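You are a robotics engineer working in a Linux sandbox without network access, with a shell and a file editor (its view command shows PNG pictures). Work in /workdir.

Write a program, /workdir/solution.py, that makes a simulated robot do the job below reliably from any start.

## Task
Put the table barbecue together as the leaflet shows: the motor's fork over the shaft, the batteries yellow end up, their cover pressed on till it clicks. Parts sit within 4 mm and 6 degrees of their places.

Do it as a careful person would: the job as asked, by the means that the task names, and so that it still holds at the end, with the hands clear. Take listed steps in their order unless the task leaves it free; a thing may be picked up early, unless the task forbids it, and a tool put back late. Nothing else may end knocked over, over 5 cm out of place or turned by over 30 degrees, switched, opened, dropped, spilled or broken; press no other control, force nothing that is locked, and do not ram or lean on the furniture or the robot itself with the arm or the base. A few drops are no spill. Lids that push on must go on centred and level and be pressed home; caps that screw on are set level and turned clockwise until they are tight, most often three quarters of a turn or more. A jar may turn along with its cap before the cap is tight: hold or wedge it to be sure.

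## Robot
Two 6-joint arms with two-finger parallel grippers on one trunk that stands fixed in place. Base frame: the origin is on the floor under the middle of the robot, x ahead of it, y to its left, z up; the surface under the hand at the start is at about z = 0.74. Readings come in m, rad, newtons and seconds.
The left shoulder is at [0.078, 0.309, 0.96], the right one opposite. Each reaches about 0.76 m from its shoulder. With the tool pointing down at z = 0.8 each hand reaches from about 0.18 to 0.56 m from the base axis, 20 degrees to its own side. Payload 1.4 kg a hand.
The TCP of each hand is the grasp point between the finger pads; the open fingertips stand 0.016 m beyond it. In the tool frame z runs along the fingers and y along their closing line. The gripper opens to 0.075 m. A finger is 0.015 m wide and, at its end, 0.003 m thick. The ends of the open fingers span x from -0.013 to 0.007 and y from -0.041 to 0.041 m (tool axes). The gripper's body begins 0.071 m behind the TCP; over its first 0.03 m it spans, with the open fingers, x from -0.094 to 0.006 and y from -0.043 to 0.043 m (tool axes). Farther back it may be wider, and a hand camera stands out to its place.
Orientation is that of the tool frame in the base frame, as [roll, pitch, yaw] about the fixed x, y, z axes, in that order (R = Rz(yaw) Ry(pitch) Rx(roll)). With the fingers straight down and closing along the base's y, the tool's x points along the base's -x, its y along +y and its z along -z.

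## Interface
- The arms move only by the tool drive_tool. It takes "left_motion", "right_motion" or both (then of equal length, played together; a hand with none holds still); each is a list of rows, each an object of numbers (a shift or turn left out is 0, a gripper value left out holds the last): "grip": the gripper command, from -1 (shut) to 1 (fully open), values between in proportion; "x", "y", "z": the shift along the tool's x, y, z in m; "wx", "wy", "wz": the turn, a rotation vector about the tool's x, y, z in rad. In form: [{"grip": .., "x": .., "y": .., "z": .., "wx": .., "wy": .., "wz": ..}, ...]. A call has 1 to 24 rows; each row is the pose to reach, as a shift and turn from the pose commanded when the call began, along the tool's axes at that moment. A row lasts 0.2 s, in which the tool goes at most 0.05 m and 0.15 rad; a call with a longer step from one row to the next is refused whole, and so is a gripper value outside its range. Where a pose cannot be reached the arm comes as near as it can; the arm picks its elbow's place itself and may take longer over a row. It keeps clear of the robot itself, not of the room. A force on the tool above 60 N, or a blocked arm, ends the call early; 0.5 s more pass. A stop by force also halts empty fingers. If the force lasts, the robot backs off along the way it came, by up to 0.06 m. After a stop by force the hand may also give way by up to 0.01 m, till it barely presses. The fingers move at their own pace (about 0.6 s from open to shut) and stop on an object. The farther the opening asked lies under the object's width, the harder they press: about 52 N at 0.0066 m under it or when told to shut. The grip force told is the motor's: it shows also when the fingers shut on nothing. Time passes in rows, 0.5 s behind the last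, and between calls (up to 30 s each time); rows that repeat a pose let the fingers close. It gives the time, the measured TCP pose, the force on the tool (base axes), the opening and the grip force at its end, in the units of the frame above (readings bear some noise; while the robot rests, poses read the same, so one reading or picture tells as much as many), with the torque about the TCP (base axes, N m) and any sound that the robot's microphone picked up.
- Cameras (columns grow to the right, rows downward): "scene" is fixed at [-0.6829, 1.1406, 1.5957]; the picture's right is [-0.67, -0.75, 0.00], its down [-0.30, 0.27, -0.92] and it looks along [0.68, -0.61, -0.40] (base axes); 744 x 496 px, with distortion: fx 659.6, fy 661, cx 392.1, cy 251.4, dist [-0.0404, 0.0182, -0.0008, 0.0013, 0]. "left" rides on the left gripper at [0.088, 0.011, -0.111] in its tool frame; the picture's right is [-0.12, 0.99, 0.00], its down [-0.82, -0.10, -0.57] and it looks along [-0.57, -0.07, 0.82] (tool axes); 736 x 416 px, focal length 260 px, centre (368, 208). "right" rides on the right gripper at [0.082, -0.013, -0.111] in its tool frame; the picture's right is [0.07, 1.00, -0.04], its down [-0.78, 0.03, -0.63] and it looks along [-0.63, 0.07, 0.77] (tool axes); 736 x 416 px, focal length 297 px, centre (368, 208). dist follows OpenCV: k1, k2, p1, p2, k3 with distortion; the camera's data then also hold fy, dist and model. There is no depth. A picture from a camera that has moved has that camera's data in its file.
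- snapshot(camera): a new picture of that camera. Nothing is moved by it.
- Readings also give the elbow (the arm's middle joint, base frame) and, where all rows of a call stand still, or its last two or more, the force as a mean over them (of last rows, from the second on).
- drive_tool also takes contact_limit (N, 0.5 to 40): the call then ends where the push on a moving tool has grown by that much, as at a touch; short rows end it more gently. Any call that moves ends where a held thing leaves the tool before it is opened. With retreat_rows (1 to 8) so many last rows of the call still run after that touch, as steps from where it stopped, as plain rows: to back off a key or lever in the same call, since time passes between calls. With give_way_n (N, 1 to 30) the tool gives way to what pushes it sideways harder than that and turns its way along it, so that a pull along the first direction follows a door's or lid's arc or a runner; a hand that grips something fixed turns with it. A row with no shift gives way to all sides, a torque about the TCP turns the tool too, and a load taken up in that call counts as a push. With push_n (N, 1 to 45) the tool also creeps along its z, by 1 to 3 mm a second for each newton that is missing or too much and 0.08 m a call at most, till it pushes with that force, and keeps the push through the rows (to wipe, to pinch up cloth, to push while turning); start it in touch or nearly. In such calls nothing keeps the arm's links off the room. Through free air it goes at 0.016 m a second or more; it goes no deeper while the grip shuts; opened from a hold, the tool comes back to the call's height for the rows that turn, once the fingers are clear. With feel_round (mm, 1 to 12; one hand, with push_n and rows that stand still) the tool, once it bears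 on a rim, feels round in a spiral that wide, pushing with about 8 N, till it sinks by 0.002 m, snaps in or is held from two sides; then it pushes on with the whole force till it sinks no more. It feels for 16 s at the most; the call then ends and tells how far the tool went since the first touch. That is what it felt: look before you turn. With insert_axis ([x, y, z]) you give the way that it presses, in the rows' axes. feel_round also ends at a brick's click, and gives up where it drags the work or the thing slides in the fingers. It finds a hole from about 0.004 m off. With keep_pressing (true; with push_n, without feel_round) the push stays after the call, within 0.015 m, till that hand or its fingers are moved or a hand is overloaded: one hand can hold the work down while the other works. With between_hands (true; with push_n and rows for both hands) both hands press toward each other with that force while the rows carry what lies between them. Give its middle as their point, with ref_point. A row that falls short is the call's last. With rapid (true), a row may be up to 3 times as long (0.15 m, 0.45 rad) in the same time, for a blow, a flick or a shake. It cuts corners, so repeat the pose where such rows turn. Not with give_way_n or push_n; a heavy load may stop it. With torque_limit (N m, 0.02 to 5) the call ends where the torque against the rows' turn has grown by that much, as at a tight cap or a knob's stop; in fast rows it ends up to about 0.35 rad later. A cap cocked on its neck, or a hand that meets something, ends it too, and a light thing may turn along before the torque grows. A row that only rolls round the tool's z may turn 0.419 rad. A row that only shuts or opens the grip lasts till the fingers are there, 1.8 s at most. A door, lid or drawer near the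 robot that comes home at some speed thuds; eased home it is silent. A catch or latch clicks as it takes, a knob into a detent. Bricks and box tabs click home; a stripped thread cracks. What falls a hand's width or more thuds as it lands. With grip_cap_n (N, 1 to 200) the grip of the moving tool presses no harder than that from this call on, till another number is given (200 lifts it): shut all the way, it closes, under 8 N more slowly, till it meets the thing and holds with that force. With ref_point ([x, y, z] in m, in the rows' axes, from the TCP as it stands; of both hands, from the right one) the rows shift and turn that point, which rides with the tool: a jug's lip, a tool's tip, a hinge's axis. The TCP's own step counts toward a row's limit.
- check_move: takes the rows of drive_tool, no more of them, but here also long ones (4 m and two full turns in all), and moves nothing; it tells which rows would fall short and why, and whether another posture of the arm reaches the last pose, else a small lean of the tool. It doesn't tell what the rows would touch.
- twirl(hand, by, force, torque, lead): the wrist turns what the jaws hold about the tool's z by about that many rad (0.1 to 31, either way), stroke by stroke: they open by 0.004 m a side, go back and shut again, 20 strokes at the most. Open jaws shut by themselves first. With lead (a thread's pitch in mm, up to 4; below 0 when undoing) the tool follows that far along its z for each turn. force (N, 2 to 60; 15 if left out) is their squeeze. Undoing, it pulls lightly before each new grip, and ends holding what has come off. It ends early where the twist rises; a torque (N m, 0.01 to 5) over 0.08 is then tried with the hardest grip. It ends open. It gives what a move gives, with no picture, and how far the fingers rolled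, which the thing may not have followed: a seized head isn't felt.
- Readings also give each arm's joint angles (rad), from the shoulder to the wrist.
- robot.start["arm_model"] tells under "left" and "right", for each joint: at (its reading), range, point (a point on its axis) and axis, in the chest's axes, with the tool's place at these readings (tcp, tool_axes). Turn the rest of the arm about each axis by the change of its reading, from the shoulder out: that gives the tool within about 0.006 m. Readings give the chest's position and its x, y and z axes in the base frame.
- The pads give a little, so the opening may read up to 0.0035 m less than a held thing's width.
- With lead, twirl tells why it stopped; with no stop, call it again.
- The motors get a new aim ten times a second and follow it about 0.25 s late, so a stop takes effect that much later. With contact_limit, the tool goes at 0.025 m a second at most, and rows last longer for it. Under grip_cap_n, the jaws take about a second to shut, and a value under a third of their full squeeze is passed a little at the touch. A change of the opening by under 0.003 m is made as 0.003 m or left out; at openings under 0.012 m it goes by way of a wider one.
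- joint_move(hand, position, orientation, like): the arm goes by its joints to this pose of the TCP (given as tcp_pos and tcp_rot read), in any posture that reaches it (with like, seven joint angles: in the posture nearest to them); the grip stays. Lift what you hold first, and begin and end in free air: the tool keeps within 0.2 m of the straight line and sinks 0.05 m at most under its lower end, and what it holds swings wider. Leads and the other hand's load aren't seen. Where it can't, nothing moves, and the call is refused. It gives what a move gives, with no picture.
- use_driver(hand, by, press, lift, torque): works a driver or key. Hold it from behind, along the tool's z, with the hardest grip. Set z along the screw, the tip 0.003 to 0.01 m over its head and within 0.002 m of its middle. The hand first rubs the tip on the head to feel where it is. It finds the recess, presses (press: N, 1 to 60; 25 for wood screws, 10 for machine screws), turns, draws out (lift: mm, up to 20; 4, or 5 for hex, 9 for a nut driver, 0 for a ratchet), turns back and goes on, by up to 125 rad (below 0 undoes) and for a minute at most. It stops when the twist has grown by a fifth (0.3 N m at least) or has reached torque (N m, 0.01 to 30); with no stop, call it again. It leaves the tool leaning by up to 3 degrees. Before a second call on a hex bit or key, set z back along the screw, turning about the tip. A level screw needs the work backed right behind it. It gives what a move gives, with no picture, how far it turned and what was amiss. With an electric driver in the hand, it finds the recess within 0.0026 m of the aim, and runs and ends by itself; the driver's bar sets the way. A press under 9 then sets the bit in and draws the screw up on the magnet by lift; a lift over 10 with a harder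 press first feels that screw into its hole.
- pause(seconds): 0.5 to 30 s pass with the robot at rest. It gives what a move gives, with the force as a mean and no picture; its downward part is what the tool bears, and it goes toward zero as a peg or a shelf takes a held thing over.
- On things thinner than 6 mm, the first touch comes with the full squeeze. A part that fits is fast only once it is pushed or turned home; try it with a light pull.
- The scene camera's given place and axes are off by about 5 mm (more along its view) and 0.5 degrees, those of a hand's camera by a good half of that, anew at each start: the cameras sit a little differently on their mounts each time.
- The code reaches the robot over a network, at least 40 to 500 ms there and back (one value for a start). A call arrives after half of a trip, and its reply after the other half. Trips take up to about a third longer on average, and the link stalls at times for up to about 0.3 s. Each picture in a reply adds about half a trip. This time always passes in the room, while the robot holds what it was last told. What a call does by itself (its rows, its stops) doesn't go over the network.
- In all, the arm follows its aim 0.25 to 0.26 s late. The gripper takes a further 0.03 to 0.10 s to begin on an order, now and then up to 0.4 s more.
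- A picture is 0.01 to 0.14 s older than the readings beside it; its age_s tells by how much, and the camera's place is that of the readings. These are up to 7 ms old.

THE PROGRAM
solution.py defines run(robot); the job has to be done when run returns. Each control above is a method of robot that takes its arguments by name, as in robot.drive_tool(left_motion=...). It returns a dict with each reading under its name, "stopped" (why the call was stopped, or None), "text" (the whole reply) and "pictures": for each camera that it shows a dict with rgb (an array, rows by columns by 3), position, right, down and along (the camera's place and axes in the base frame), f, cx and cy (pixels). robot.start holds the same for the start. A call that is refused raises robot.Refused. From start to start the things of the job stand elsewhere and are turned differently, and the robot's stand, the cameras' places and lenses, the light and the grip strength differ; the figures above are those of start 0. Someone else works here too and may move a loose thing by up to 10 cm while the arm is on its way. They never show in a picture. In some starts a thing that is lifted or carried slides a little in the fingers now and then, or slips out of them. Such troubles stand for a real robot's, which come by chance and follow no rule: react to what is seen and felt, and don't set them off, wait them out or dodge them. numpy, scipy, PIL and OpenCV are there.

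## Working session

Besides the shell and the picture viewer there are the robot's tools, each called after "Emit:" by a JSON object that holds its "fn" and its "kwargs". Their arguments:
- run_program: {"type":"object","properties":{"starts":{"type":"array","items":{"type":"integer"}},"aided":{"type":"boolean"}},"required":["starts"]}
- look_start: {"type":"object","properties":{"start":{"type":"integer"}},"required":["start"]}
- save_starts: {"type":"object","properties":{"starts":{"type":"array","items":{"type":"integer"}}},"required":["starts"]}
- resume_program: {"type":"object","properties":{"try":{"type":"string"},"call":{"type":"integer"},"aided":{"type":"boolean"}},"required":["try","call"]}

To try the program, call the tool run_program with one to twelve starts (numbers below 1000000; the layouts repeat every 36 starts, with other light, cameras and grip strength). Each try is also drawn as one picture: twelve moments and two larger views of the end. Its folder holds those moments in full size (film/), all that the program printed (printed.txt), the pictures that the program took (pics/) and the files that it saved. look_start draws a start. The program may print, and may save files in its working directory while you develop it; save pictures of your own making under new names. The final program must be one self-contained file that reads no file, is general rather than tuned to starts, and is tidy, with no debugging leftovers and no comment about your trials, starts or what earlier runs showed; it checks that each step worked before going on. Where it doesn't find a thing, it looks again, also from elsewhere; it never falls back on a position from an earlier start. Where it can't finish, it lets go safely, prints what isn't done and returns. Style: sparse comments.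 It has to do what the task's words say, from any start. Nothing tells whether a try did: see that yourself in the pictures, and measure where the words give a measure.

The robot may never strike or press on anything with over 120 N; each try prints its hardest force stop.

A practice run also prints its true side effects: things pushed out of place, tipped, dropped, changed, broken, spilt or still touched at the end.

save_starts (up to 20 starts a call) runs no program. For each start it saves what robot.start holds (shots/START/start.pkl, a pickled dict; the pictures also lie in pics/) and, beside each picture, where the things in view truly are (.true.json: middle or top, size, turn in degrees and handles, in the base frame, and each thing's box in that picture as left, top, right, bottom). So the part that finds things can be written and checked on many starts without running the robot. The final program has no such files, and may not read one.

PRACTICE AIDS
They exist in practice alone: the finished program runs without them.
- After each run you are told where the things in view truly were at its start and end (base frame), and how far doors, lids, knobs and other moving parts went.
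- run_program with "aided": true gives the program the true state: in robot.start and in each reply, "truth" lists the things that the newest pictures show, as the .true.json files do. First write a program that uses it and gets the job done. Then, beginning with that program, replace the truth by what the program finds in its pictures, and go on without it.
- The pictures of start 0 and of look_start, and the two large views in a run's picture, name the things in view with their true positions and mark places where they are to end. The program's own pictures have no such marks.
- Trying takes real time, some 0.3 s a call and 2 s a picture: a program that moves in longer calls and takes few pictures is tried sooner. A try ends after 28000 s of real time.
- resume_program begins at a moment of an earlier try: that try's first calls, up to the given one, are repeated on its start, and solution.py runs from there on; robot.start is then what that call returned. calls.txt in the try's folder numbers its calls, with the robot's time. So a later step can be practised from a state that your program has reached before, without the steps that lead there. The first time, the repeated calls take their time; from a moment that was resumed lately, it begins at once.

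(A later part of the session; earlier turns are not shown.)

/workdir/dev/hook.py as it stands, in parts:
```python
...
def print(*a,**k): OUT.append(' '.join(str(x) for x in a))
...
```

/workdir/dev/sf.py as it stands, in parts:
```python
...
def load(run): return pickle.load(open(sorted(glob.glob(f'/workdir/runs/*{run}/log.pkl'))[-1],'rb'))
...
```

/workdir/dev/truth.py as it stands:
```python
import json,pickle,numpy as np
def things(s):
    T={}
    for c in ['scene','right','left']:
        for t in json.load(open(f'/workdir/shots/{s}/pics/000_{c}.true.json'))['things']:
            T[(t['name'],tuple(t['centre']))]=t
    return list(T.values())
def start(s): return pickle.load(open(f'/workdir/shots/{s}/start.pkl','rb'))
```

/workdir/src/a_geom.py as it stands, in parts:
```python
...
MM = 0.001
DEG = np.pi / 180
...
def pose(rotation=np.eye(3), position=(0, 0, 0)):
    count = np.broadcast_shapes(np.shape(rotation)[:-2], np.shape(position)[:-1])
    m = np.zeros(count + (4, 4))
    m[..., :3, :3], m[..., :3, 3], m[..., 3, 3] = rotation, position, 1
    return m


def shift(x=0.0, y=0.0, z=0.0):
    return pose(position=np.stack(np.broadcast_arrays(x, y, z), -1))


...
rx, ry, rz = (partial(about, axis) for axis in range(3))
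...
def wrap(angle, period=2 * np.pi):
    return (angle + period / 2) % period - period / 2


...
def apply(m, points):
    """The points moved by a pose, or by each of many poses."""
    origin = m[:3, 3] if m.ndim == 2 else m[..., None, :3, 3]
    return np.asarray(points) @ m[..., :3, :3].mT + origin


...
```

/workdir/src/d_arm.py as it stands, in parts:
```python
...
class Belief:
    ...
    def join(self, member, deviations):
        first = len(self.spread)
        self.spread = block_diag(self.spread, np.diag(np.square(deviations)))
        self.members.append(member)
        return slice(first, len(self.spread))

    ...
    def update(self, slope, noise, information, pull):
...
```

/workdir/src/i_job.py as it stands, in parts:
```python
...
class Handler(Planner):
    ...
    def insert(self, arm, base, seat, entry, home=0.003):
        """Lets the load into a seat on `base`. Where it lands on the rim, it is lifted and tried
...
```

```bash
cd /workdir && cat src/i_job.py dev/hook.py dev/r1.py dev/r2.py dev/build.py dev/ed.py
```

```text
from g_plan import *  # build: drop


# ---------------------------------------------------------------- handling the parts

CREEP = sigmas(0.4, 0.1, 0.4, 0.15, 0.8, 0.15)
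OFFSETS = np.transpose(combinations(*[np.arange(-3.2, 3.3, 0.4) * MM] * 2))


class Handler(Planner):
    """Takes, carries, drags and seats things, and checks each move."""

    def base(self, step):
        return self.all(MOTOR)[0] if STEPS[step][0] in (BATTERY, COVER) else self.trough

    def seat(self, step):
        base, seat = self.base(step), self.seat_on_trough(step)
        if base is not self.trough:
            seat = inv(self.seat_on_trough(self.parts.index(base))) @ seat
        return base.at @ seat

    def off_seat(self, step):
        return twist_between(np.eye(4), inv(self.seat(step)) @ self.parts[step].at)

    def seated(self, step):
        off = self.off_seat(step)
        return norm(off[:3]) < 3.5 * MM and norm(off[3:]) < 5 * DEG

    def approach(self, arm, thing, grip, opening, short=0):
        """Brings the jaws to a pose on the thing, looking on the way."""
        planned = thing.at @ grip
        self.park(self.other(arm))
        self.hover(arm, planned)
        for back in (0.03, short):
            if not self.track(self.look(arm), thing):
                raise Lost(thing)
            change = twist_between(planned, thing.at @ grip)
            if norm(change[:3]) > 0.012 or norm(change[3:]) > 8 * DEG:
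                raise Trouble(f"the {thing.kind.name} has moved")
            if back > short:
                arm.jaws(opening)
            arm.trim()
            arm.move(self.stand_off(arm, thing.at @ grip, back, opening), 0.008)

    def grasp(self, arm, thing, hold):
        kind = thing.kind
        self.approach(arm, thing, self.grips(kind)[hold], self.opening(kind, hold))
        arm.jaws(0)
        print('  width', arm.width, 'miss', arm.miss / sigmas(1, 1, 1, 1, 1, 1))  # dev
        if not -0.0035 < arm.width - kind.holds.widths[hold] * self.scale < 0.002 or arm.width < 0.001:
            arm.jaws(self.opening(kind, hold))
            arm.move(self.stand_off(arm, arm.at, 0.03, arm.width))
            raise Trouble(f"the {kind.name} was not gripped well")

    def take(self, arm, thing, hold, like):
        kind, grip = thing.kind, self.grips(thing.kind)[hold]
        note(f'{kind.name.split()[-1]}:{arm.side[0]}{hold}@{PITCHES[hold % len(PITCHES)]}')  # dev
        thing.local = thing.local @ kind.turns[like]
        self.grasp(arm, thing, hold)
        offset = twist_between(np.eye(4), inv(arm.at) @ thing.at @ grip)
        print('  offset', offset / sigmas(1, 1, 1, 1, 1, 1))  # dev
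        centred = nudged(np.eye(4), offset * [1, 0, 1, 0, 1, 0])
        thing.attach(arm, arm.at @ centred @ inv(grip), sigmas(1.2, 0.6, 1.2, 0.8, 1.2, 0.8))
        arm.hold(thing)
        self.track(self.look(arm), thing)
        arm.move(shift(z=kind.lift + 0.008) @ arm.aim, 0.008)
        if arm.miss[2] < -0.003:
            arm.trim()
            arm.move(arm.aim, 0.004)

    def preview(self, arm, tool):
        """Looks at the trough from where a load that hides it is going to be held."""
        self.park(self.other(arm))
        self.travel(arm, self.within_reach(arm, shift(z=0.08) @ tool), 0.065)
        if not self.track(self.look(arm), self.trough):
            raise Lost(self.trough)

    def watch(self, arm, base=None):
        """Looks at how the load sits in the hand, and at what it is to go on."""
        view = self.look(arm)
        arm.held.loosen(CREEP)
        if base is not None and not self.track(view, base):
            raise Lost(base)
        return self.track(view, arm.held)

    def lower(self, arm, place, start, end=-0.001):
        """Lets the load down over a place until it bears; tells how high over it that is."""
        lag = 0
        for height in np.r_[np.arange(start - 0.002, end + 0.001, -0.004), end]:
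            arm.move(place @ shift(z=height) @ inv(arm.held.local), 0.003)
            print('  down', round(height / MM), arm.miss / sigmas(1, 1, 1, 1, 1, 1), arm.force)  # dev
            if arm.miss[2] > np.clip(lag + 0.0018, 0.0028, 0.006):
                break
            lag = arm.miss[2]
        return (inv(place) @ arm.held.at)[2, 3]

    def insert(self, arm, base, seat, entry, home=0.003):
        """Lets the load into a seat on `base`. Where it lands on the rim, it is lifted and tried
        at the likeliest spot that is left."""
        thing, rim = arm.held, entry * self.scale
        chances = np.exp(-0.5 * (norm(OFFSETS, axis=1) / 0.0013) ** 2)

        def tool(aside, height):
            return self.within_reach(arm, base.at @ seat @ shift(*aside, height) @ inv(thing.local))

        def off():
            return twist_between(np.eye(4), inv(base.at @ seat) @ thing.at)

        self.travel(arm, tool((0, 0), rim + 0.02))
        for attempt in range(24):
            aside = OFFSETS[chances.argmax()]
            for height in (0.012, 0.007, 0.003)[attempt > 0:]:
                if attempt % 2 == 0 and height > 0.003:
                    self.watch(arm, base)
                if attempt == 0 or height == 0.003:
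                    arm.trim()
                arm.move(tool(aside, rim + height), 0.004)
                print('  over', aside / MM, off() / sigmas(1, 1, 1, 1, 1, 1), 'miss', arm.miss / sigmas(1, 1, 1, 1, 1, 1), arm.force)  # dev
            chances *= 1 - 0.8 * np.exp(-0.5 * (norm(OFFSETS - off()[:2], axis=1) / 0.0006) ** 2)
            height = self.lower(arm, base.at @ seat @ shift(*aside), rim, home - 0.004)
            if height < home + 0.001:
                self.watch(arm, base)
                print('  lowered', (off() / sigmas(1, 1, 1, 1, 1, 1)).round(1))  # dev
                if off()[2] < home + 0.001 and norm(off()[3:]) < 4 * DEG:
                    return
            note('x')  # dev
            rim = max(rim, min(height, entry * self.scale + 0.004))
            arm.move(tool(aside, rim + 0.012), 0.008)
        raise Trouble(f"the {thing.kind.name} does not go into its seat")

    def release(self, arm, thing, parent, deviations):
        """Opens the jaws a little, draws them up, and looks at how the thing stands."""
        at, arm.held = thing.at, None
        if parent is self.table:
            at = pose(rz(yaw_of(at)), (*at[:2, 3], self.level))
        thing.attach(parent, at, deviations)
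        arm.jaws(arm.width + 0.008)
        self.withdraw(arm, thing)

    def withdraw(self, arm, thing):
        tool = arm.at
        arm.move(self.within_reach(arm, shift(z=0.028) @ tool), 0.008)
        self.hover(arm, tool)
        if not self.track(self.look(arm), thing):
            raise Lost(thing)

    def put(self, arm, step):
        thing, base = self.parts[step], self.base(step)
        self.insert(arm, base, inv(base.at) @ self.seat(step), thing.kind.entry)
        self.release(arm, thing, base, sigmas(1.2, 1.2, 1.5, 1.5, 1.5, 1.5))
        print('  end', thing.kind.name, (self.off_seat(step) / sigmas(1, 1, 1, 1, 1, 1)).round(1), tru(thing.kind.name.split()[-1]))  # dev
        if thing.kind is COVER:
            self.press(step)

    def press(self, step):
        """Presses on a seated part with the fingertips, ever harder, till it clicks."""
        cost, arm, touch = self.plan_press(step)
        if not np.isfinite(cost):
            raise Trouble("no hand can press on the cover")
        self.approach(arm, self.trough, touch, 0.024, 0.008)
        start = arm.at
        for force in (6, 14, 22, 28, 34, 40, 45, 45):
            clicked = arm.push(force)
            print('  press', force, twist_between(start, arm.at) / sigmas(1, 1, 1, 1, 1, 1), arm.force, tru('cover', 'trough'))  # dev
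            if clicked or start[2, 3] - arm.at[2, 3] > 0.02:
                break
        note(f'press{force}{"!" if clicked else "?"}')  # dev
        arm.move(start, 0.003)
        self.withdraw(arm, self.parts[step])
        return clicked

    def set_down(self, arm, spot):
        thing = arm.held
        self.travel(arm, self.within_reach(arm, shift(z=0.018) @ spot @ inv(thing.local)))
        self.watch(arm)
        arm.trim()
        self.lower(arm, spot, 0.012)
        self.release(arm, thing, self.table, STANDING)

    def drag(self, path):
        plan = self.plan_trough_grip(path)
        if plan is None:
            raise Trouble("no hand can move the trough")
        arm, hold, reach = plan
        note(f'drag:{arm.side[0]}{reach}/{len(path)}>{yaw_of(path[-1]) / DEG:.0f}')  # dev
        self.grasp(arm, self.trough, hold)
        offset = inv(self.trough.at) @ arm.at
        self.trough.attach(arm, self.trough.at, STANDING)
        try:
            arm.follow(arm.solve(path[:reach] @ offset)[0], pace=0.2)
        finally:
            arm.move(arm.at, 0.004)
            self.release(arm, self.trough, self.table, sigmas(4, 4, 0.3, 0.15, 0.15, 3))


# ---------------------------------------------------------------- the job

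class Job(Handler):
    def __init__(self, robot):
        super().__init__(robot)
        self.docked = False

    def move_aside(self, step, keep_off=()):
        plan = self.plan_shift(step, keep_off)
        if plan is None:
            return False
        arm, hold, like, spot = plan
        self.take(arm, self.parts[step], hold, like)
        note('aside')  # dev
        self.set_down(arm, spot)
        return True

    def advance(self, step):
        """Does the next thing that a step needs, and tells whether that has finished the step."""
        if (step == 1 and not self.docked
                or min(self.seat_costs(arm, step).min() for arm in self.arms) > HOPELESS_COST):
            path, barring = self.plan_drag(range(step, len(STEPS) if step else 1))
            if barring:
                swept = [(TROUGH.shape, stand @ pose(np.eye(3) * self.scale)) for stand in path]
                if not self.move_aside(self.parts.index(barring[0]), swept):
                    raise Trouble(f"the {barring[0].kind.name} is in the trough's way")
                return False
            if len(path) > 1:
                self.drag(path)
                return False
            self.docked = step > 0
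        cost, arm, hold, like = self.plan_direct(step)
        easiest = min(self.seat_costs(one, step).min() for one in self.arms)
        print(' cost', round(cost, 1), round(easiest, 1))  # dev
        if cost > easiest + REGRIP_COST and self.move_aside(step):
            return False
        if not np.isfinite(cost):
            raise Trouble(f"no hand can bring the {self.parts[step].kind.name} to its seat")
        if self.parts[step].kind is GRATE:
            self.preview(arm, self.seat(step) @ self.grips(GRATE)[hold])
        self.take(arm, self.parts[step], hold, like)
        self.put(arm, step)
        return True
# ---- dev hooks: logging
import pickle, time, traceback, builtins
np.set_printoptions(precision=2,suppress=True,linewidth=200)
LOG=[]; FITS=[]; OUT=[]; T0=time.time()
def print(*a,**k): OUT.append(' '.join(str(x) for x in a))
def say(*a): print(*a); builtins.print(*a)
NOTES=[]
def note(a): print('NOTE',a,len(LOG)); NOTES.append(a)
class Tap:
    def __init__(s,r): s.r=r; s.start=r.start; s.Refused=r.Refused; LOG.append(('start',{},s.slim(r.start))); s.clock=0
    def slim(s,r):
        r=dict(r); r['pictures']={c:{**p,'rgb':cv2.imencode('.png',p['rgb'])[1]} for c,p in r.get('pictures',{}).items()}; return r
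    def __getattr__(s,n):
        def f(**k):
            try: r=getattr(s.r,n)(**k)
            except s.r.Refused as e: print('   REFUSED',n,e); LOG.append((n,k,{'refused':str(e)})); raise
            LOG.append((n,k,s.slim(r))); s.clock=r.get('clock',s.clock)
            odd={a:b for a,b in r.items() if not a.startswith(('left_','right_','chest','left joints','right joints')) and a not in('text','pictures','clock','truth','taken','stopped')}
            if odd or r['stopped']: print('   !!',len(LOG)-1,n,str(odd or r['stopped'])[:260])
            return r
        return f
_fit=Room.fit
def fit(s,view,thing,*a,**k):
    t=time.time(); F=_fit(s,view,thing,*a,**k); d=twist_between(thing.at,F.at)/sigmas(1,1,1,1,1,1)
    sl,no=s.expect(view,thing)
    FITS.append(dict(pic=view.id,kind=thing.kind.name,camera=view.camera,guess=thing.at,at=F.at,scale=s.scale,score=F.score,length=F.length,spread=sl@s.belief.spread@sl.T+no,others=[(o.kind.name,o.at) for o in s.things if o is not thing]))
    print(f'     fit {len(FITS)-1} pic {view.id} {thing.kind.name} {F.score:.2f}/{F.length:.0f} d',d.round(1),f'scale {s.scale:.4f}')
    return F
Room.fit=fit
MASKS={}
def tight(s,arm,g,path):
    G=s.clearance(arm,path,arm.width,s.load_of(arm)); G0=s.clearance(arm,path,arm.width); A=s.gap_between_arms(arm,path)-.02; k=np.minimum(G,A).argmin()
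    c,r,tool=arm.balls(path[k],arm.width)
    if arm.held: l=apply(tool,s.load_of(arm)); c=np.r_[c,l]; r=np.r_[r,0*l[:,0]]
    w=min([(s.gap(c,r,[t.body]),t.kind.name) for t in s.things if t is not arm.held]+[(s.gap(c,r,[(TRUNK,np.eye(4))]),'trunk')])
    print(f'  TIGHT {g:.2f} at {k}/{len(path)} all {G[k]*1000:.0f} noload {G0[k]*1000:.0f} arms {A[k]*1000:.0f} {w[1]} {w[0]*1000:.0f}',path[0],path[-1])
Room.tight=tight
_look=Room.look
def look(s,arm=None):
    v=_look(s,arm); v.id=len(LOG)-1; MASKS[v.id]=np.packbits(v.clear); return v
Room.look=look
def finish():
    say(' '.join(NOTES),f'{time.time()-T0:.0f}s')
    open('out.txt','w').write('\n'.join(OUT)); pickle.dump(dict(log=LOG,fits=FITS,masks=MASKS),open('log.pkl','wb')); pickle.dump(STATES,open('states.pkl','wb'))
import io,zlib,glob
STATES={}
def dump_state(job):
    G={id(v):k for k,v in globals().items() if isinstance(v,(Kind,Shape)) or isinstance(v,type) and v.__module__==Job.__module__}
    class P(pickle.Pickler):
        def persistent_id(s,o): return 'robot' if o is job.robot else 'none' if isinstance(o,View) else G.get(id(o))
    b=io.BytesIO(); P(b).dump(job); STATES[len(LOG)-1]=zlib.compress(b.getvalue(),1); print('STATE',len(LOG)-1)
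def load_state(robot,run,call):
    class U(pickle.Unpickler):
        def persistent_load(s,k): return robot if k=='robot' else None if k=='none' else globals()[k]
    return U(io.BytesIO(zlib.decompress(pickle.load(open(f'/workdir/runs/{run}/states.pkl','rb'))[call]))).load()
def dumping(cls,name):
    f=getattr(cls,name)
    def g(s,*a,**k):
        if isinstance(s.robot,Tap): print('AT',name); dump_state(s)
        return f(s,*a,**k)
    setattr(cls,name,g)
for n in ('advance','put','press'): dumping(Job,n)
def tru(*names):
    r=[r for _,_,r in LOG if r.get('truth')]
    return ' | '.join(f"{x['name'].split()[-1]} {x['centre']} {x['yaw']:.0f} t{x.get('tilt')}" for x in (r[-1]['truth'] if r else []) if x['name'].split()[-1] in names)
def truths():
    T={}
    for _,_,r in LOG:
        t=r.get('truth') or []
        if isinstance(t,dict): t=t['things']
        N={}
        for a in t: N.setdefault(a['name'].split()[-1],{})[tuple(a['centre'])]=a
        for n,v in N.items():
            if len(v)>=len(T.get(n,[])): T[n]=list(v.values())
    return T
def from_truth(job,T,wide=sigmas(3,3,.3,.15,.15,2)):
    s=T['trough'][0]['size'][0]/.312; z=T['trough'][0]['foot_top_z'][0]+.002
    job.belief.scale=s; job.table.local[2,3]=z
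    P=lambda t,dy=0:pose(rz((t['yaw']+dy)*DEG),(*t['centre'][:2],z))
    job.add(TROUGH,P(T['trough'][0])@shift(-.025*s,-.0225*s),wide)
    for n,k in dict(grate=GRATE,battery=BATTERY,cover=COVER,guard=GUARD).items():
        for t in T.get(n,[]): job.add(k,P(t),wide)
    job.add(MOTOR,P(T['motor'][0])@shift(.0055*s),wide)
    for n,k,dy in (('rest',REST_RACK,0),('shaft',CRADLE,0),('spit',SPIT_RACK,90)):
        M=P(T[n][0],dy); M[:2,3]=np.mean([t['centre'][:2] for t in T[n]],0); M=M@shift(-STOCK[k][0][1][0]*MM*s)
        job.add(k,M,wide)
    if 'leaflet' in T: job.add(LEAFLET,T['leaflet'],wide)
def assign(job):
    job.trough=job.all(TROUGH)[0]; job.parts=[]
    for kind,*_ in STEPS: job.parts.append([t for t in job.all(kind) if t not in job.parts][0])
    job.mark_table()
def run(robot):
    tap=Tap(robot)
    try:
        job=Job(tap)
        V=[]
        NEAR=lambda a:[a,0.15,-0.2,-0.15,0,0]; FAR=lambda a:[a,0.62,-0.75,-0.15,0,0]
        for arm,poses in zip(job.arms,([NEAR(-.65),FAR(-.35),NEAR(.15)],[NEAR(.75),FAR(.35),NEAR(.15),FAR(-.3),NEAR(-.55)])):
            arm.jaws(0.004)
            for a in poses:
                job.travel(arm,arm.links(np.array(a))[2]); V.append(job.look(arm))
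            job.park(arm)
        V.append(job.look())
        from_truth(job,truths()); job.belief.fade(job.belief.span,0,[0.004])
        for v in V:
            for k in (TROUGH,SPIT_RACK,GRATE,MOTOR,REST_RACK,CRADLE,GUARD,COVER,BATTERY):
                for t in job.all(k): job.observe(v,t,tries=300 if k is TROUGH else 40)
        assign(job); step=0; bad=0
        while step<len(STEPS) and bad<5:
            print('step',step,len(LOG),round(time.time()-T0))
            try: step+=job.advance(step)
            except Trouble as e:
                note(f'[{e} #{len(LOG)}]'); bad+=1
                for a in job.arms:
                    if isinstance(e,Lost) and a.held is e.thing:
                        t=a.held; a.held=None; note(f'DROP h={(t.at[2,3]-job.level)*1000:.0f}'); t.attach(job.table,pose(rz(yaw_of(t.at)),(*t.at[:2,3],job.level)),STANDING)
                        job.look(a); job.visit(a,t.at[:3,3],0,1,.25); job.look()
                        tt=min(truths()[t.kind.name.split()[-1]],key=lambda x:norm(x['centre']-t.at[:3,3])); say(tt); bad=9
                if bad==9 or any(a.held for a in job.arms): break
                if isinstance(e,Lost):
                    t=e.thing
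                    if t is not job.trough and t.rides_on(job.trough): step+=1; continue
                    while isinstance(t.parent,Thing): t=t.parent
                    for a in job.arms: job.park(a)
                    a=job.arms[int(t.at[1,3]<0.05)]
                    v=job.visit(a,t.at[:3,3],0,1,.3); job.look(); j2=Room(tap); from_truth(j2,truths())
                    c=[x for x in j2.all(t.kind) if all(norm(x.at[:3,3]-o.at[:3,3])>.025 for o in job.all(t.kind) if o is not t)]
                    c=min(c,key=lambda x:norm(x.at[:3,3]-t.at[:3,3])); note(f'moved{(twist_between(t.at,c.at)/sigmas(1,1,1,1,1,1)).round()[[0,1,5]]}')
                    t.attach(job.table,c.at,sigmas(6,6,.3,.15,.15,3)); t.local[2,3]=0; job.observe(v,t,tries=200)
    except Exception: say(traceback.format_exc()[-700:])
    finish()
def run(robot):
    tap=Tap(robot)
    try:
        job=load_state(tap,'015_start2',338); arm=job.arms[1]; cover=job.all(COVER)[0]
        M=sigmas(1,1,1,1,1,1)
        def tool(): return pose(job.trough.at[:3,:3]@rz(180*DEG)@ry(0*DEG)@DOWN,apply(cover.body[1],[0,0,.0287]))@shift(z=-.015)
        say(arm.solve(tool())[1],job.clearance(arm,arm.solve(tool())[0],.04,ignore=[cover]))
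        if job.clearance(arm,arm.solve(tool())[0],.04,ignore=[cover])<0 or arm.solve(tool())[1]<0: return
        cover.loosen(3*JOLTED); job.all(MOTOR)[0].loosen(JOLTED)
        job.hover(arm,tool()); job.track(job.look(arm),cover); say(job.off_seat(7)/M,job.off_seat(4)/M)
        arm.jaws(.04); arm.trim(); arm.move(shift(z=.015)@tool()); job.track(job.look(arm),cover); say(job.off_seat(7)/M,job.off_seat(4)/M)
        arm.trim(); arm.move(shift(z=.004)@tool(),.004); T=tool()
        for f in (6,12,18,24,28,32,36,40,44):
            r=tap.drive_tool(right_motion=[{}]*8,push_n=f); arm.note(r)
            say(f,(twist_between(T,arm.at)/M).round(1),arm.force,r.get('heard'),tru('cover','trough'))
            if arm.clicked or twist_between(T,arm.at)[2]<-.014: break
        job.look(arm)
        arm.command=arm.reading; arm.move(shift(z=.03)@T,.003); arm.fall_in_step(); job.hover(arm,T); cover.loosen(JOLTED); job.track(job.look(arm),cover); say(job.off_seat(7)/M,job.off_seat(4)/M,tru('cover'))
        dump_state(job)
    except Exception: say(traceback.format_exc()[-700:])
    finish()
# build.py [dev files...]: concatenates src/ (and the dev hooks named) into solution.py
import sys,glob,re
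out=''
for f in sorted(glob.glob('/workdir/src/*.py')):
    out+=''.join(l for l in open(f) if '# build: drop' not in l and (len(sys.argv)>1 or '# dev' not in l))
for f in sys.argv[1:]:
    out+='\n\n'+(f+'\n' if '=' in f else open(f'/workdir/dev/{f}.py').read())
open('/workdir/solution.py','w').write(re.sub(r'\n{4,}','\n\n\n',out))
compile(out,'solution.py','exec'); print(len(out.splitlines()),'lines')
def sub(f,*pairs):
    f='/workdir/'+f; s=open(f).read()
    for a,b in zip(pairs[::2],pairs[1::2]):
        if isinstance(a,tuple):
            assert s.count(a[0])==1,(a[0],s.count(a[0])); i=s.index(a[0]); j=s.index(a[1],i+1) if a[1] else len(s); s=s[:i]+b+s[j:]
        else:
            assert s.count(a)==1,(a,s.count(a)); s=s.replace(a,b)
    open(f,'w').write(s)
```

```bash
cd /workdir; cat dev/sf.py dev/replay.py dev/mock.py dev/tr.py; ls runs | tr '\n' ' '; ls shots | tr '\n' ' '; for r in 0 5 7; do grep "  end" runs/018_start$r/out.txt | cut -c1-70; done
```

```text
# sf.py run cols zoom items...: f12 = fit overlay (cropped), p30 = whole picture, p30:x:y:w:h = crop (upright coords)
import sys,glob,pickle; sys.path.insert(0,'/workdir/src'); sys.path.insert(0,'/workdir/dev')
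from d_arm import *
import b_parts
from mont import mont
KINDS={k.name:k for k in vars(b_parts).values() if isinstance(k,Kind)}
def load(run): return pickle.load(open(sorted(glob.glob(f'/workdir/runs/*{run}/log.pkl'))[-1],'rb'))
def picture(D,i,c=None):
    P=D['log'][i][2]['pictures']; c=c or list(P)[0]; p=dict(P[c]); p['rgb']=cv2.imdecode(p['rgb'],1); return c,p
def view_of(D,F):
    c,p=picture(D,F['pic']); v=View(p,F['camera']); v.clear=np.unpackbits(D['masks'][F['pic']]).reshape(v.clear.shape); v.name=c
    S=pose(np.eye(3)*F['scale'])
    return v,[(KINDS[n].shape,a@S) for n,a in F['others'] if n in KINDS]
def overlay(D,k,z,crop=(620,400)):
    F=D['fits'][k] if isinstance(k,int) else k; v,O=view_of(D,F); sh=KINDS[F['kind']].shape
    idx,pts,ln=visible_edges(v,sh,F['at'],F['scale'],O,3000); px=v.project(apply(F['at'],pts if len(idx) else sh.corners))[0]
    if z==0: z=float(np.clip(min(np.array(crop)/(np.ptp(px,axis=0)+30)),0.84,5))
    im=cv2.resize(v.rgb[...,::-1],None,fx=z,fy=z,interpolation=cv2.INTER_CUBIC)
    if len(idx):
        w=match(v,F['at'][None],pts,sh.tangent[idx],ln,0.8)[2][0]
        for p,ww in zip(px,w): cv2.circle(im,tuple((((p+0.5)*z-0.5)*16).astype(int)),12 if z>1.2 else 4,(0,255,0) if ww>0.3 else (255,0,255),-1,cv2.LINE_AA,4)
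    c=(px.min(0)+px.max(0))/2*z; w,h=crop
    x=int(np.clip(c[0]-w/2,0,max(0,im.shape[1]-w))); y=int(np.clip(c[1]-h/2,0,max(0,im.shape[0]-h))); im=im[y:y+h,x:x+w]
    im=np.ascontiguousarray(im[::-1,::-1] if v.name!='scene' else im)
    cv2.putText(im,f"f{k if isinstance(k,int) else ''} p{F['pic']} {F['score']:.2f}",(5,18),0,0.55,(255,255,0),2); return im
if __name__=='__main__':
    D=load(sys.argv[1]); z=float(sys.argv[3]); ims=[]
    for a in sys.argv[4:]:
        if a[0]=='@': D=load(a[1:]); continue
        if a[0]=='f': ims.append(overlay(D,int(a[1:]),z)); continue
        i,*r=map(int,a[1:].split(':')); c,p=picture(D,i); im=p['rgb'][...,::-1]
        if c!='scene': im=im[::-1,::-1]
        if r: im=im[r[1]:r[1]+r[3],r[0]:r[0]+r[2]]
        zz=z or min(620/im.shape[1],400/im.shape[0])
        im=cv2.resize(np.ascontiguousarray(im),None,fx=zz,fy=zz,interpolation=cv2.INTER_CUBIC); cv2.putText(im,a,(5,18),0,0.55,(255,255,0),2); ims.append(im)
    mont(ims,'/workdir/view/a.png',int(sys.argv[2]))
# replay.py RUN: runs solution.py on the logged replies of RUN (writes out.txt etc. to /tmp/replay)
import sys,os,pickle,cv2,glob
os.environ['OMP_NUM_THREADS']=os.environ['OPENBLAS_NUM_THREADS']='1'
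L=pickle.load(open(sorted(glob.glob(f'/workdir/runs/*{sys.argv[1]}/log.pkl'))[-1],'rb'))['log']; END=int(sys.argv[2]) if len(sys.argv)>2 else len(L)
def fat(r): return {**r,'pictures':{c:{**p,'rgb':cv2.imdecode(p['rgb'],1)} for c,p in r['pictures'].items()}}
class R:
    class Refused(Exception): pass
    start=fat(L[0][2]); i=0
    def __getattr__(s,n):
        def f(**k):
            s.i+=1
            assert s.i<END and L[s.i][0]==n,(s.i,n)
            if 'refused' in L[s.i][2]: raise s.Refused(L[s.i][2]['refused'])
            return fat(L[s.i][2])
        return f
os.makedirs('/tmp/replay',exist_ok=True); sys.path.insert(0,'/workdir'); import solution; os.chdir('/tmp/replay')
if os.environ.get('PROF'):
    import cProfile,pstats; cProfile.run('solution.run(R())','/tmp/prof'); pstats.Stats('/tmp/prof').sort_stats('cumtime').print_stats(28)
else: solution.run(R())
# kinematic mock: runs the planning of the whole job on true layouts. mock.py 0,1,2 [seed for displaced things]
import sys,time,glob,pickle,builtins,traceback,os
os.environ['OMP_NUM_THREADS']=os.environ['OPENBLAS_NUM_THREADS']='1'
sys.path.insert(0,'/workdir/dev')
import truth
for f in sorted(glob.glob('/workdir/src/*.py'))+['/workdir/dev/hook.py']:
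    exec(compile(''.join(l if '# build: drop' not in l else '\n' for l in open(f)),f,'exec'))
LEAF=pickle.load(open('/workdir/dev/leaf.pkl','rb'))
class Mock:
    class Refused(Exception): pass
    def __init__(s,n): s.start=truth.start(n); s.r={k:v for k,v in s.start.items() if k!='pictures'}; s.r.update(stopped=None,text=''); s.rows=0; s.gap=1; s.gw=0
    def put(s,side,M): s.r[side+'_tcp_pos']=M[:3,3].tolist(); s.r[side+'_tcp_rot']=Rotation.from_matrix(M[:3,:3]).as_euler('xyz').tolist()
    def drive_tool(s,**k):
        for arm in s.job.arms:
            side=arm.side; rows=k.get(side+'_motion')
            if not rows: continue
            M=pose(Rotation.from_euler('xyz',s.r[side+'_tcp_rot']).as_matrix(),s.r[side+'_tcp_pos'])
            P=M@nudged(np.eye(4),np.array([[0]*6]+[[r[c] for c in('x','y','z','wx','wy','wz')] for r in rows],float)); d=twist_between(P[:-1],P[1:])
            assert norm(d[:,:3],axis=1).max()<.05 and norm(d[:,3:],axis=1).max()<.15,d
            sp=arm.joints_for(P)[1].min()
            if sp<0: EV.append(f'REACH{sp:.2f}')
            s.put(side,P[-1]); s.rows+=len(rows)+3
            if 'grip' in rows[0]: s.r[side+'_gripper_width']=max(s.gw,(rows[0]['grip']+1)/2*.075)
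        return dict(s.r,heard='click')
    def joint_move(s,**k): return dict(s.r)
EV=[]
class MJob(Job):
    def look(s,arm=None): return None
    def track(s,v,t): return True
    def grasp(s,arm,t,h):
        s.robot.gw=t.kind.holds.widths[h]*s.scale
        EV.append(f"{t.kind.name.split()[-1][:2]}{arm.side[0].upper()}{round(np.degrees(np.arccos(-(t.at[:3,:3]@t.kind.holds.axes[h])[2,2])))}")
        super().grasp(arm,t,h); s.robot.gw=0
    def set_down(s,*a): EV[-1]='('+EV[-1]+')'; super().set_down(*a)
    def drag(s,p): super().drag(p); t=s.trough.at; EV[-1]=f'[{EV[-1]} {t[0,3]:.2f},{t[1,3]:.2f},{yaw_of(t)/DEG:.0f}]'
def setup(n):
    m=Mock(n); job=m.job=MJob(m); T={'leaflet':LEAF[n%36]}
    for t in truth.things(n): T.setdefault(t['name'].split()[-1],[]).append(t)
    from_truth(job,T); assign(job); return job
def displace(job,t,rng):
    o=footprint(t.kind.shape.probes*job.scale); fm=job.free_map([x.body for x in job.things if not x.rides_on(t)])
    for _ in range(200):
        a=rng.uniform(0,6.28); d=rng.uniform(.05,.1); M=shift(d*np.cos(a),d*np.sin(a))@t.at@pose(rz(rng.uniform(-.3,.3)))
        if least_on(fm,M[None],o)[0]>.01 and M[0,3]>.22: t.local=inv(job.table.at)@M; return
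if __name__=='__main__':
    V=os.environ.get('V')
    if not V: say=print
    for n in (range(36) if sys.argv[1]=='all' else range(0,36,2) if sys.argv[1]=='even' else range(1,36,2) if sys.argv[1]=='odd' else map(int,sys.argv[1].split(','))):
        t0=time.time(); EV.clear()
        try:
            job=setup(n); step=0
            if len(sys.argv)>2: displace(job,job.trough,np.random.default_rng([n,int(sys.argv[2])])); job.mark_table()
            for _ in range(34):
                step+=job.advance(step)
                if step==len(STEPS): break
            else: EV.append('LOOP')
        except Trouble as e: EV.append(f'FAIL {e}')
        except Exception: EV.append(traceback.format_exc()[-600:])
        builtins.print(n,f'{time.time()-t0:.0f}s',' '.join(EV),flush=True)
# tr.py RUN names from to: truth entries in the log
import sys; sys.path.insert(0,'/workdir/dev')
import pickle,glob
D=pickle.load(open(sorted(glob.glob(f'/workdir/runs/*{sys.argv[1]}/log.pkl'))[-1],'rb')); a,b=int(sys.argv[3]),int(sys.argv[4])
for i,(n,k,r) in list(enumerate(D['log']))[a:b]:
    t=r.get('truth') or []
    if isinstance(t,dict): t=t['things']
    o=[f"{x['name'].split()[-1]} {x['centre']} {x['yaw']} t{x.get('tilt')} {x['foot_top_z']} "+str({k:v for k,v in x.items() if k not in('name','centre','yaw','tilt','size','foot_top_z')} or '') for x in t if x['name'].split()[-1] in sys.argv[2].split(',')]
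    if o and o!=globals().get('last'): print(i,' | '.join(x for x in o if x not in globals().get('last',[]))); last=o
002_start1 004_start1 005_start1 006_start20 007_start20 008_start16 009_start9 011_start10 011_start22 012_start10 012_start17 013_start13 014_start11 014_start19 014_start25 014_start33 015_start1 015_start14 015_start2 015_start26 016_start2 017_start2 018_start0 018_start5 018_start7 018_start8 0 1 10 101 11 12 13 14 15 16 17 18 19 2 20 21 22 23 24 25 26 27 28 29 3 30 31 32 33 34 35 4 40 5 6 63 65 7 8 9   end grate [ 1.5  1.1  0.   0.  -0.2 -0.1] grate [0.659, -0.068, 0.81
  end spit rest [ 0.1 -2.7  0.1 -5.6 -0.2 -0. ] rest [0.466, -0.328, 0
  end spit rest [ 0.4 -1.  -0.2 -0.4 -0.   0.1] rest [0.417, 0.016, 0.
  end worm shaft [ 2.3 -0.6 -0.3 -0.  -0.7 -0.4] shaft [0.492, -0.134,
  end motor [-0.6  0.6  0.3 -0.4  0.2  0. ] motor [0.36, -0.203, 0.843
  end battery [-0.7 -0.1  0.3 -0.2  0.3 -0.4] battery [0.363, -0.219, 
  end battery [-0.6 -1.3  1.2 -0.5  0.2  0.2] battery [0.362, -0.218, 
  end battery cover [ 0.3  1.9  0.1  0.   0.2 -0.2] cover [0.355, -0.2
  end spit [ 2.8  1.2 -4.7  0.3 -1.2 -0.2] spit [0.473, 0.387, 0.763] 
  end spit [ 3.8  0.8 -4.8  0.4 -1.1 -0.4] spit [0.473, 0.387, 0.763] 
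  end spit [ 2.   0.5 -1.9  0.4 -0.5 -0.5] spit [0.473, 0.387, 0.763] 
  end spit [ 3.3  1.1 -1.9  0.2 -0.6 -0.4] spit [0.473, 0.387, 0.763] 
  end spit [ 0.9  0.7 -2.4  0.1 -0.6 -0.4] spit [0.473, 0.387, 0.763] 
  end spit [ 1.8  1.3 -0.1  0.2 -0.3 -0.4] spit [0.521, 0.024, 0.871] 
  end cog guard [-1.1  0.6 -0.4  1.5  0.5 -0.3] guard [0.503, -0.149, 
  end grate [-0.5 -0.8  0.3  0.6 -0.  -0.2] grate [0.55, 0.014, 0.819]
  end spit rest [ 1.3  0.3  0.9  0.5 -0.2 -0.3] rest [0.354, -0.283, 0
  end spit rest [0.1 3.1 2.9 1.3 1.6 0.1] rest [0.414, 0.096, 0.858] 1
  end worm shaft [-1.1 -0.1  0.3  0.1  0.2  0.2] shaft [0.456, -0.067,
  end motor [ 0.2  0.   0.8 -0.2  0.7  0.2] motor [0.306, -0.104, 0.84
  end battery [ 0.4 -0.2 -1.1 -0.5 -0.4  0.2] battery [0.304, -0.119, 
  end battery [-1.4 -2.1 -0.1 -0.6  0.5  0.4] battery [0.305, -0.12, 0
  end battery cover [-0.1 -0.9 -0.   0.4 -0.1 -0.1] cover [0.301, -0.1
  end spit [ 0.3  0.8 -0.4  0.1 -0.3 -0.2] spit [0.555, 0.436, 0.768] 
  end spit [ 0.4  0.  -0.1  0.   0.1  0. ] spit [0.555, 0.436, 0.768] 
  end spit [-0.5  0.5  0.   0.2 -0.  -0. ] spit [0.555, 0.436, 0.768] 
  end spit [ 0.7  0.8 -0.6  0.  -0.1 -0. ] spit [0.555, 0.436, 0.768] 
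  end spit [0.4 0.9 0.2 0.  0.2 0.2] spit [0.555, 0.435, 0.768] -110 t
  end spit [-0.1  0.8  0.7  0.1 -0.1  0.7] spit [0.515, 0.08, 0.875] -
  end cog guard [ 8.  -0.3  0.1  1.3  0.8  0. ] guard [0.457, -0.083, 
  end grate [-1.3  1.6  0.4 -0.1  0.1 -0.2] grate [0.538, -0.122, 0.81
  end spit rest [ 0.  -3.2  0.4 -5.  -0.3 -0.3] rest [0.385, -0.421, 0
  end spit rest [ 0.2  0.   0.2 -0.5  0.   0. ] rest [0.44, 0.044, 0.8
  end worm shaft [ 0.4  0.  -1.2 -0.1  0.5 -0.2] shaft [0.456, -0.129,
  end motor [ 0.3  0.2  0.9 -0.   0.7  0.4] motor [0.297, -0.145, 0.84
  end battery [ 0.7 -0.5 -0.1 -0.4 -0.   0. ] battery [0.292, -0.161, 
  end battery [-0.4 -0.7  0.5 -0.7 -0.1 -0. ] battery [0.292, -0.161, 
  end battery cover [ 0.  -0.6  0.1 -0.2 -0.1  0.1] cover [0.291, -0.1
  end spit [-0.6  0.1 -0.2 -0.1  0.5  0.3] spit [0.458, 0.345, 0.76] -
  end spit [ 0.5  2.1 -0.3  0.3  0.1  0.1] spit [0.458, 0.345, 0.76] -
  end spit [0.5 0.9 0.1 0.1 0.2 0.1] spit [0.458, 0.345, 0.76] -88 t9 
  end spit [-0.1  0.5 -3.5  0.1 -0.8  0. ] spit [0.458, 0.345, 0.76] -
  end spit [-1.3  0.1 -2.4 -0.1 -0.6  0.4] spit [0.458, 0.345, 0.76] -
  end spit [-0.5  0.3 -0.6  0.2 -0.1  0. ] spit [0.541, 0.016, 0.873] 
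  end cog guard [-1.1 -0.4 -0.8  1.7  0.3  0.1] guard [0.458, -0.146, 
```

```bash
cd /workdir && ls runs/018_start5 runs/018_start5/film | tr '\n' ' '; cat > dev/endoff.py <<'E'
# endoff.py RUN: last truth of each part in the trough's axes (aided runs)
import sys,pickle,glob; sys.path.insert(0,'/workdir/src')
from b_parts import *
np.set_printoptions(precision=1,suppress=True,linewidth=200)
for run in sys.argv[1:]:
    D=pickle.load(open(sorted(glob.glob(f'/workdir/runs/*{run}/log.pkl'))[-1],'rb')); T={}
    for _,_,r in D['log']:
        N={}
        for a in r.get('truth') or []: N.setdefault(a['name'].split()[-1],[]).append(a)
        T.update(N)
    t=T['trough'][0]; s=t['size'][0]/.312
    M=pose(rz(t['yaw']*DEG),(*t['centre'][:2],t['foot_top_z'][0]+.002))@shift(-.025*s,-.0225*s)
    print(run,s,t)
    for n in ('grate','rest','shaft','motor','battery','cover','spit','guard'):
        for a in T[n]: print(' ',n,apply(inv(M),a['centre'])/s/MM,round(wrap(a['yaw']-t['yaw'],360),1),a.get('tilt'))
E
python dev/endoff.py 018_start0 018_start5 018_start7
```

```text
runs/018_start5: calls.txt film film.png log.pkl out.txt pics printed.txt solution.py states.pkl  runs/018_start5/film: 00_0s.png 01_30s.png 02_54s.png 03_86s.png 04_122s.png 05_176s.png 06_219s.png 07_307s.png 08_429s.png 09_560s.png 10_622s.png 11_706s.png 018_start0 0.9839743589743589 {'name': 'barbecue trough', 'centre': [0.439, -0.081, 0.82], 'size': [0.307, 0.215, 0.165], 'yaw': -153.0, 'tilt': 0, 'foot_top_z': [0.738, 0.902]}
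  grate [-3.4 -1.8 75.2] -1.0 0
  rest [ -1.2 -75.9 114.8] -180.0 0
  rest [  0.4  75.  114.8] -180.0 0
  shaft [  1.   96.3 110.8] -180.0 9
  motor [154.2  97.  104.7] 0.0 0
  battery [157.9 111.  130.1] 121.0 0
  battery [159.1  81.9 130.1] -59.0 0
  cover [158.7  96.9 145.3] -180.0 0
  spit [-97.7 -34.7 133.1] 0.0 9
  spit [-58.6 -38.7 133.1] 0.0 9
  spit [-20.9 -36.2 133.1] -1.0 9
  spit [ 18.6 -37.  133.1] -1.0 9
  spit [ 56.4 -36.8 133.1] -1.0 9
  spit [ 94.5 -38.  133.1] -1.0 9
  guard [ -1.6 113.6 163.6] -180.0 0
018_start5 0.9775641025641025 {'name': 'barbecue trough', 'centre': [0.413, -0.003, 0.825], 'size': [0.305, 0.214, 0.164], 'yaw': -166.0, 'tilt': 0, 'foot_top_z': [0.743, 0.907]}
  grate [-3.5 -3.1 75.7] 0.0 0
  rest [ -0.5 -75.5 115.6] -180.0 0
  rest [  0.2  75.1 115.6] -180.0 0
  shaft [ -1.8  96.7 111.5] -180.0 9
  motor [156.2  96.3 105.4] 0.0 0
  battery [161.2 111.9 130.9] -44.0 0
  battery [160.7  80.4 130.9] -30.0 0
  cover [161.4  96.  145.3] -180.0 0
  spit [-96.8 -34.6 133. ] 0.0 9
  spit [-57.8 -34.9 133. ] 0.0 9
  spit [-18.9 -35.1 133. ] 0.0 9
  spit [ 19.8 -36.3 133. ] 0.0 9
  spit [ 57.8 -36.3 133. ] 0.0 9
  spit [ 95.7 -36.3 133. ] -1.0 9
  guard [  1.1 112.8 163.7] -180.0 0
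018_start7 1.0256410256410258 {'name': 'barbecue trough', 'centre': [0.423, -0.057, 0.82], 'size': [0.32, 0.224, 0.172], 'yaw': -175.0, 'tilt': 0, 'foot_top_z': [0.734, 0.906]}
  grate [-2.4  0.4 76. ] 0.0 0
  rest [ -0.1 -74.2 116. ] -180.0 0
  rest [ -0.8  74.7 116. ] -180.0 0
  shaft [ -0.9  95.2 111.1] 1.0 9
  motor [154.9  97.3 105.3] 0.0 0
  battery [161.  111.4 130.6] -59.0 0
  battery [160.3  81.1 130.6] 46.0 0
  cover [159.7  96.8 145.3] -179.0 0
  spit [-95.8 -38.4 133.6] 0.0 9
  spit [-56.9 -40.8 133.6] 1.0 9
  spit [-18.7 -40.2 133.6] 0.0 9
  spit [ 20.  -34.8 133.6] 0.0 9
  spit [ 57.1 -36.1 133.6] 0.0 9
  spit [ 97.1 -36.7 133.6] 1.0 9
  guard [ -1.4 111.9 163.8] 0.0 0
```

```bash
cd /workdir && cat > dev/rel.py <<'E'
# rel.py RUN name [a b]: truth of a part in the trough's axes over time (aided runs)
import sys,pickle,glob; sys.path.insert(0,'/workdir/src')
from b_parts import *
np.set_printoptions(precision=1,suppress=True,linewidth=200)
D=pickle.load(open(sorted(glob.glob(f'/workdir/runs/*{sys.argv[1]}/log.pkl'))[-1],'rb')); last=None
a,b=map(int,sys.argv[3:5]) if len(sys.argv)>3 else (0,10**6)
for i,(_,_,r) in list(enumerate(D['log']))[a:b]:
    N={}
    for x in r.get('truth') or []: N.setdefault(x['name'].split()[-1],[]).append(x)
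    if 'trough' not in N: continue
    t=N['trough'][0]; s=t['size'][0]/.312
    M=pose(rz(t['yaw']*DEG),(*t['centre'][:2],t['foot_top_z'][0]+.002))@shift(-.025*s,-.0225*s)
    o=' '.join(f"{apply(inv(M),x['centre'])/s/MM} {wrap(x['yaw']-t['yaw'],180):.0f} t{x['tilt']}" for x in N.get(sys.argv[2],[]) if norm(apply(inv(M),x['centre'])[:2])<.2)
    if o and o!=last: print(i,o); last=o
E
for r in 0 5 7; do python dev/rel.py 018_start$r grate | tail -14 | tr '\n' ';'; echo; done; grep -n -m1 -B32 "end grate" runs/018_start5/out.txt | cut -c1-170
```

```text
50 [  1.9   0.8 112.8] 0 t0;51 [  2.9   0.6 105.7] 0 t1;52 [  1.9   0.8 103.7] 0 t0;53 [ 2.9  0.6 99.6] 0 t1;54 [ 2.9  0.6 95.5] 0 t1;55 [ 2.9  0.6 92.5] 0 t0;56 [ 2.9  0.6 86.4] 0 t1;57 [ 2.9  0.6 84.4] 0 t0;58 [ 2.9  0.6 80.3] 0 t0;59 [ 2.9  0.6 76.2] -1 t0;61 [ 2.9  0.6 75.2] -1 t0;93 [-2.6 -1.3 75.2] -1 t0;94 [-2.8 -1.7 75.2] -1 t0;108 [-3.4 -1.8 75.2] -1 t0;
48 [ -0.7  -0.3 111.5] 0 t0;49 [ -0.9   0.7 108.4] 0 t0;50 [ -0.7  -0.3 104.3] 0 t0;51 [ -0.9   0.7 101.3] 0 t0;52 [-0.9  0.7 97.2] 0 t0;53 [-0.9  0.7 93.1] 0 t0;54 [-0.7 -0.3 89. ] 0 t0;55 [-0.9  0.7 84.9] 0 t0;56 [-0.9  0.7 80.8] 0 t0;57 [-0.9  0.7 76.7] 0 t0;59 [-0.9  0.7 75.7] 0 t0;81 [-3.4 -1.4 75.7] 0 t0;82 [-3.  -3.8 75.7] 0 t0;83 [-3.5 -3.1 75.7] 0 t0;
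49 [ -0.4   1.2 113.1] 0 t0;50 [ -0.2   0.2 109.2] 0 t0;51 [ -0.2   0.2 105.3] 0 t0;52 [ -0.2   0.2 100.4] 0 t0;53 [-0.4  1.2 97.5] 0 t0;54 [-0.4  1.2 93.6] 0 t0;55 [-0.2  0.2 90.7] 0 t0;56 [-0.4  1.2 86.8] 0 t0;57 [-0.4  1.2 81.9] 0 t0;58 [-0.4  1.2 78. ] 0 t0;59 [-1.5  1.9 76. ] 0 t0;73 [-4.   4.2 76. ] 0 t0;74 [-2.5 -0.5 76. ] 0 t0;75 [-2.4  0.4 76. ] 0 t0;
112-  over [-0. -0.] [-1.7  -3.22 69.25 -0.7   0.32  0.08] miss [-2.15  2.01 -3.3   0.5   0.6   0.07] [-2.2  0.8 -3. ]
113-     fit 102 pic 39 trough 0.57/565 d [ 0.7  0.2  0.6  0.  -0.1  0.1] scale 0.9764
114-     fit 103 pic 39 trough 0.57/570 d [ 0.9  0.2  0.6  0.  -0.1  0.1] scale 0.9764
115-     fit 104 pic 39 grate 0.60/4760 d [-0.  0. -0.  0.  0.  0.] scale 0.9764
116-     fit 105 pic 39 grate 0.60/4760 d [-0.  0. -0.  0.  0.  0.] scale 0.9764
117-  over [-0. -0.] [ 0.14 -0.39 67.57 -0.19 -0.23 -0.27] miss [-0.18  0.14  0.01 -0.17  0.25 -0.27] [-2.1  1.  -4. ]
118-  over [-0. -0.] [-0.45  0.2  64.57 -0.19 -0.23 -0.15] miss [ 0.55  0.56  1.02 -0.17  0.25 -0.16] [ 0.2 -0.6 -1.6]
119-  down 59 [ 0.09  0.78  1.31 -0.17  0.25 -0.16] [-1.7  0.9 -2. ]
120-  down 55 [-0.28  0.2   0.72 -0.17  0.25 -0.15] [ 0.1 -0.2 -1.1]
121-  down 51 [ 0.06  0.62  0.72 -0.17  0.25 -0.15] [ 0.8 -1.2 -2. ]
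122-  down 47 [ 0.59  0.14  1.82 -0.2   0.13 -0.15] [-0.1 -0.3 -1.4]
123-  down 43 [ 0.02  0.15  1.92 -0.2   0.13 -0.15] [-1.4  0.8 -2.6]
124-  down 39 [ 0.35  0.47  1.02 -0.2   0.13 -0.15] [ 0.1 -1.7 -1.6]
125-  down 35 [-0.22  0.49  0.52 -0.17  0.24 -0.15] [-2.3  1.3 -2.4]
126-  down 31 [ 0.81  0.21  1.22 -0.2   0.13 -0.15] [ 4.2 -2.9 -2.8]
127-  down 27 [-0.16  0.02  1.11 -0.17  0.24 -0.26] [ 0.9 -1.  -1.9]
128-  down 23 [ 0.27  0.24  1.71 -0.14  0.18 -0.11] [-0.8 -0.4 -1.7]
129-  down 19 [ 0.    0.45  1.91 -0.2   0.13 -0.15] [-0.4 -0.3 -2.3]
130-  down 15 [ 0.34  0.07  1.71 -0.2   0.13 -0.14] [ 0.8  0.6 -1.8]
131-  down 11 [-0.23 -0.01  2.11 -0.2   0.13 -0.14] [ 0.2 -0.6 -1.9]
132-  down 7 [ 0.7   0.3   2.11 -0.2   0.13 -0.14] [-1.2 -0.1 -1.6]
133-  down 3 [-0.07  0.22  2.1  -0.2   0.13 -0.14] [-0.8  0.2 -2. ]
134-  down -1 [ 0.15  0.53  1.34 -0.11  0.11 -0.18] [-5.8  2.5 -1.9]
135-     fit 106 pic 58 trough 0.59/3961 d [-0.3 -0.9 -0.1  0.  -0.1 -0. ] scale 0.9764
136-     fit 107 pic 58 trough 0.59/3961 d [-0.3 -0.9 -0.1  0.  -0.1 -0. ] scale 0.9764
137-     fit 108 pic 58 grate 0.73/136 d [-0.   0.  -0.1  0.  -0.  -0. ] scale 0.9764
138-     fit 109 pic 58 grate 0.76/205 d [-4.6  1.3  0.8  2.3  8.  -0.1] scale 0.9764
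139-  lowered [-0.7  0.   1.1 -0.  -0.3 -0.2]
140-     fit 110 pic 63 trough 0.68/3866 d [-1.1 -1.  -0.2  0.   0.2 -0.3] scale 0.9764
141-     fit 111 pic 63 trough 0.68/3876 d [-1.1 -1.  -0.3  0.   0.2 -0.3] scale 0.9764
142-     fit 112 pic 63 grate 0.43/1169 d [-0.9  0.1 -0.9  0.1 -0.7 -0. ] scale 0.9764
143-     fit 113 pic 63 grate 0.43/1167 d [-1.1  0.1 -0.9  0.1 -0.7  0. ] scale 0.9764
144:  end grate [-0.5 -0.8  0.3  0.6 -0.  -0.2] grate [0.55, 0.014, 0.819] -105 t0
```

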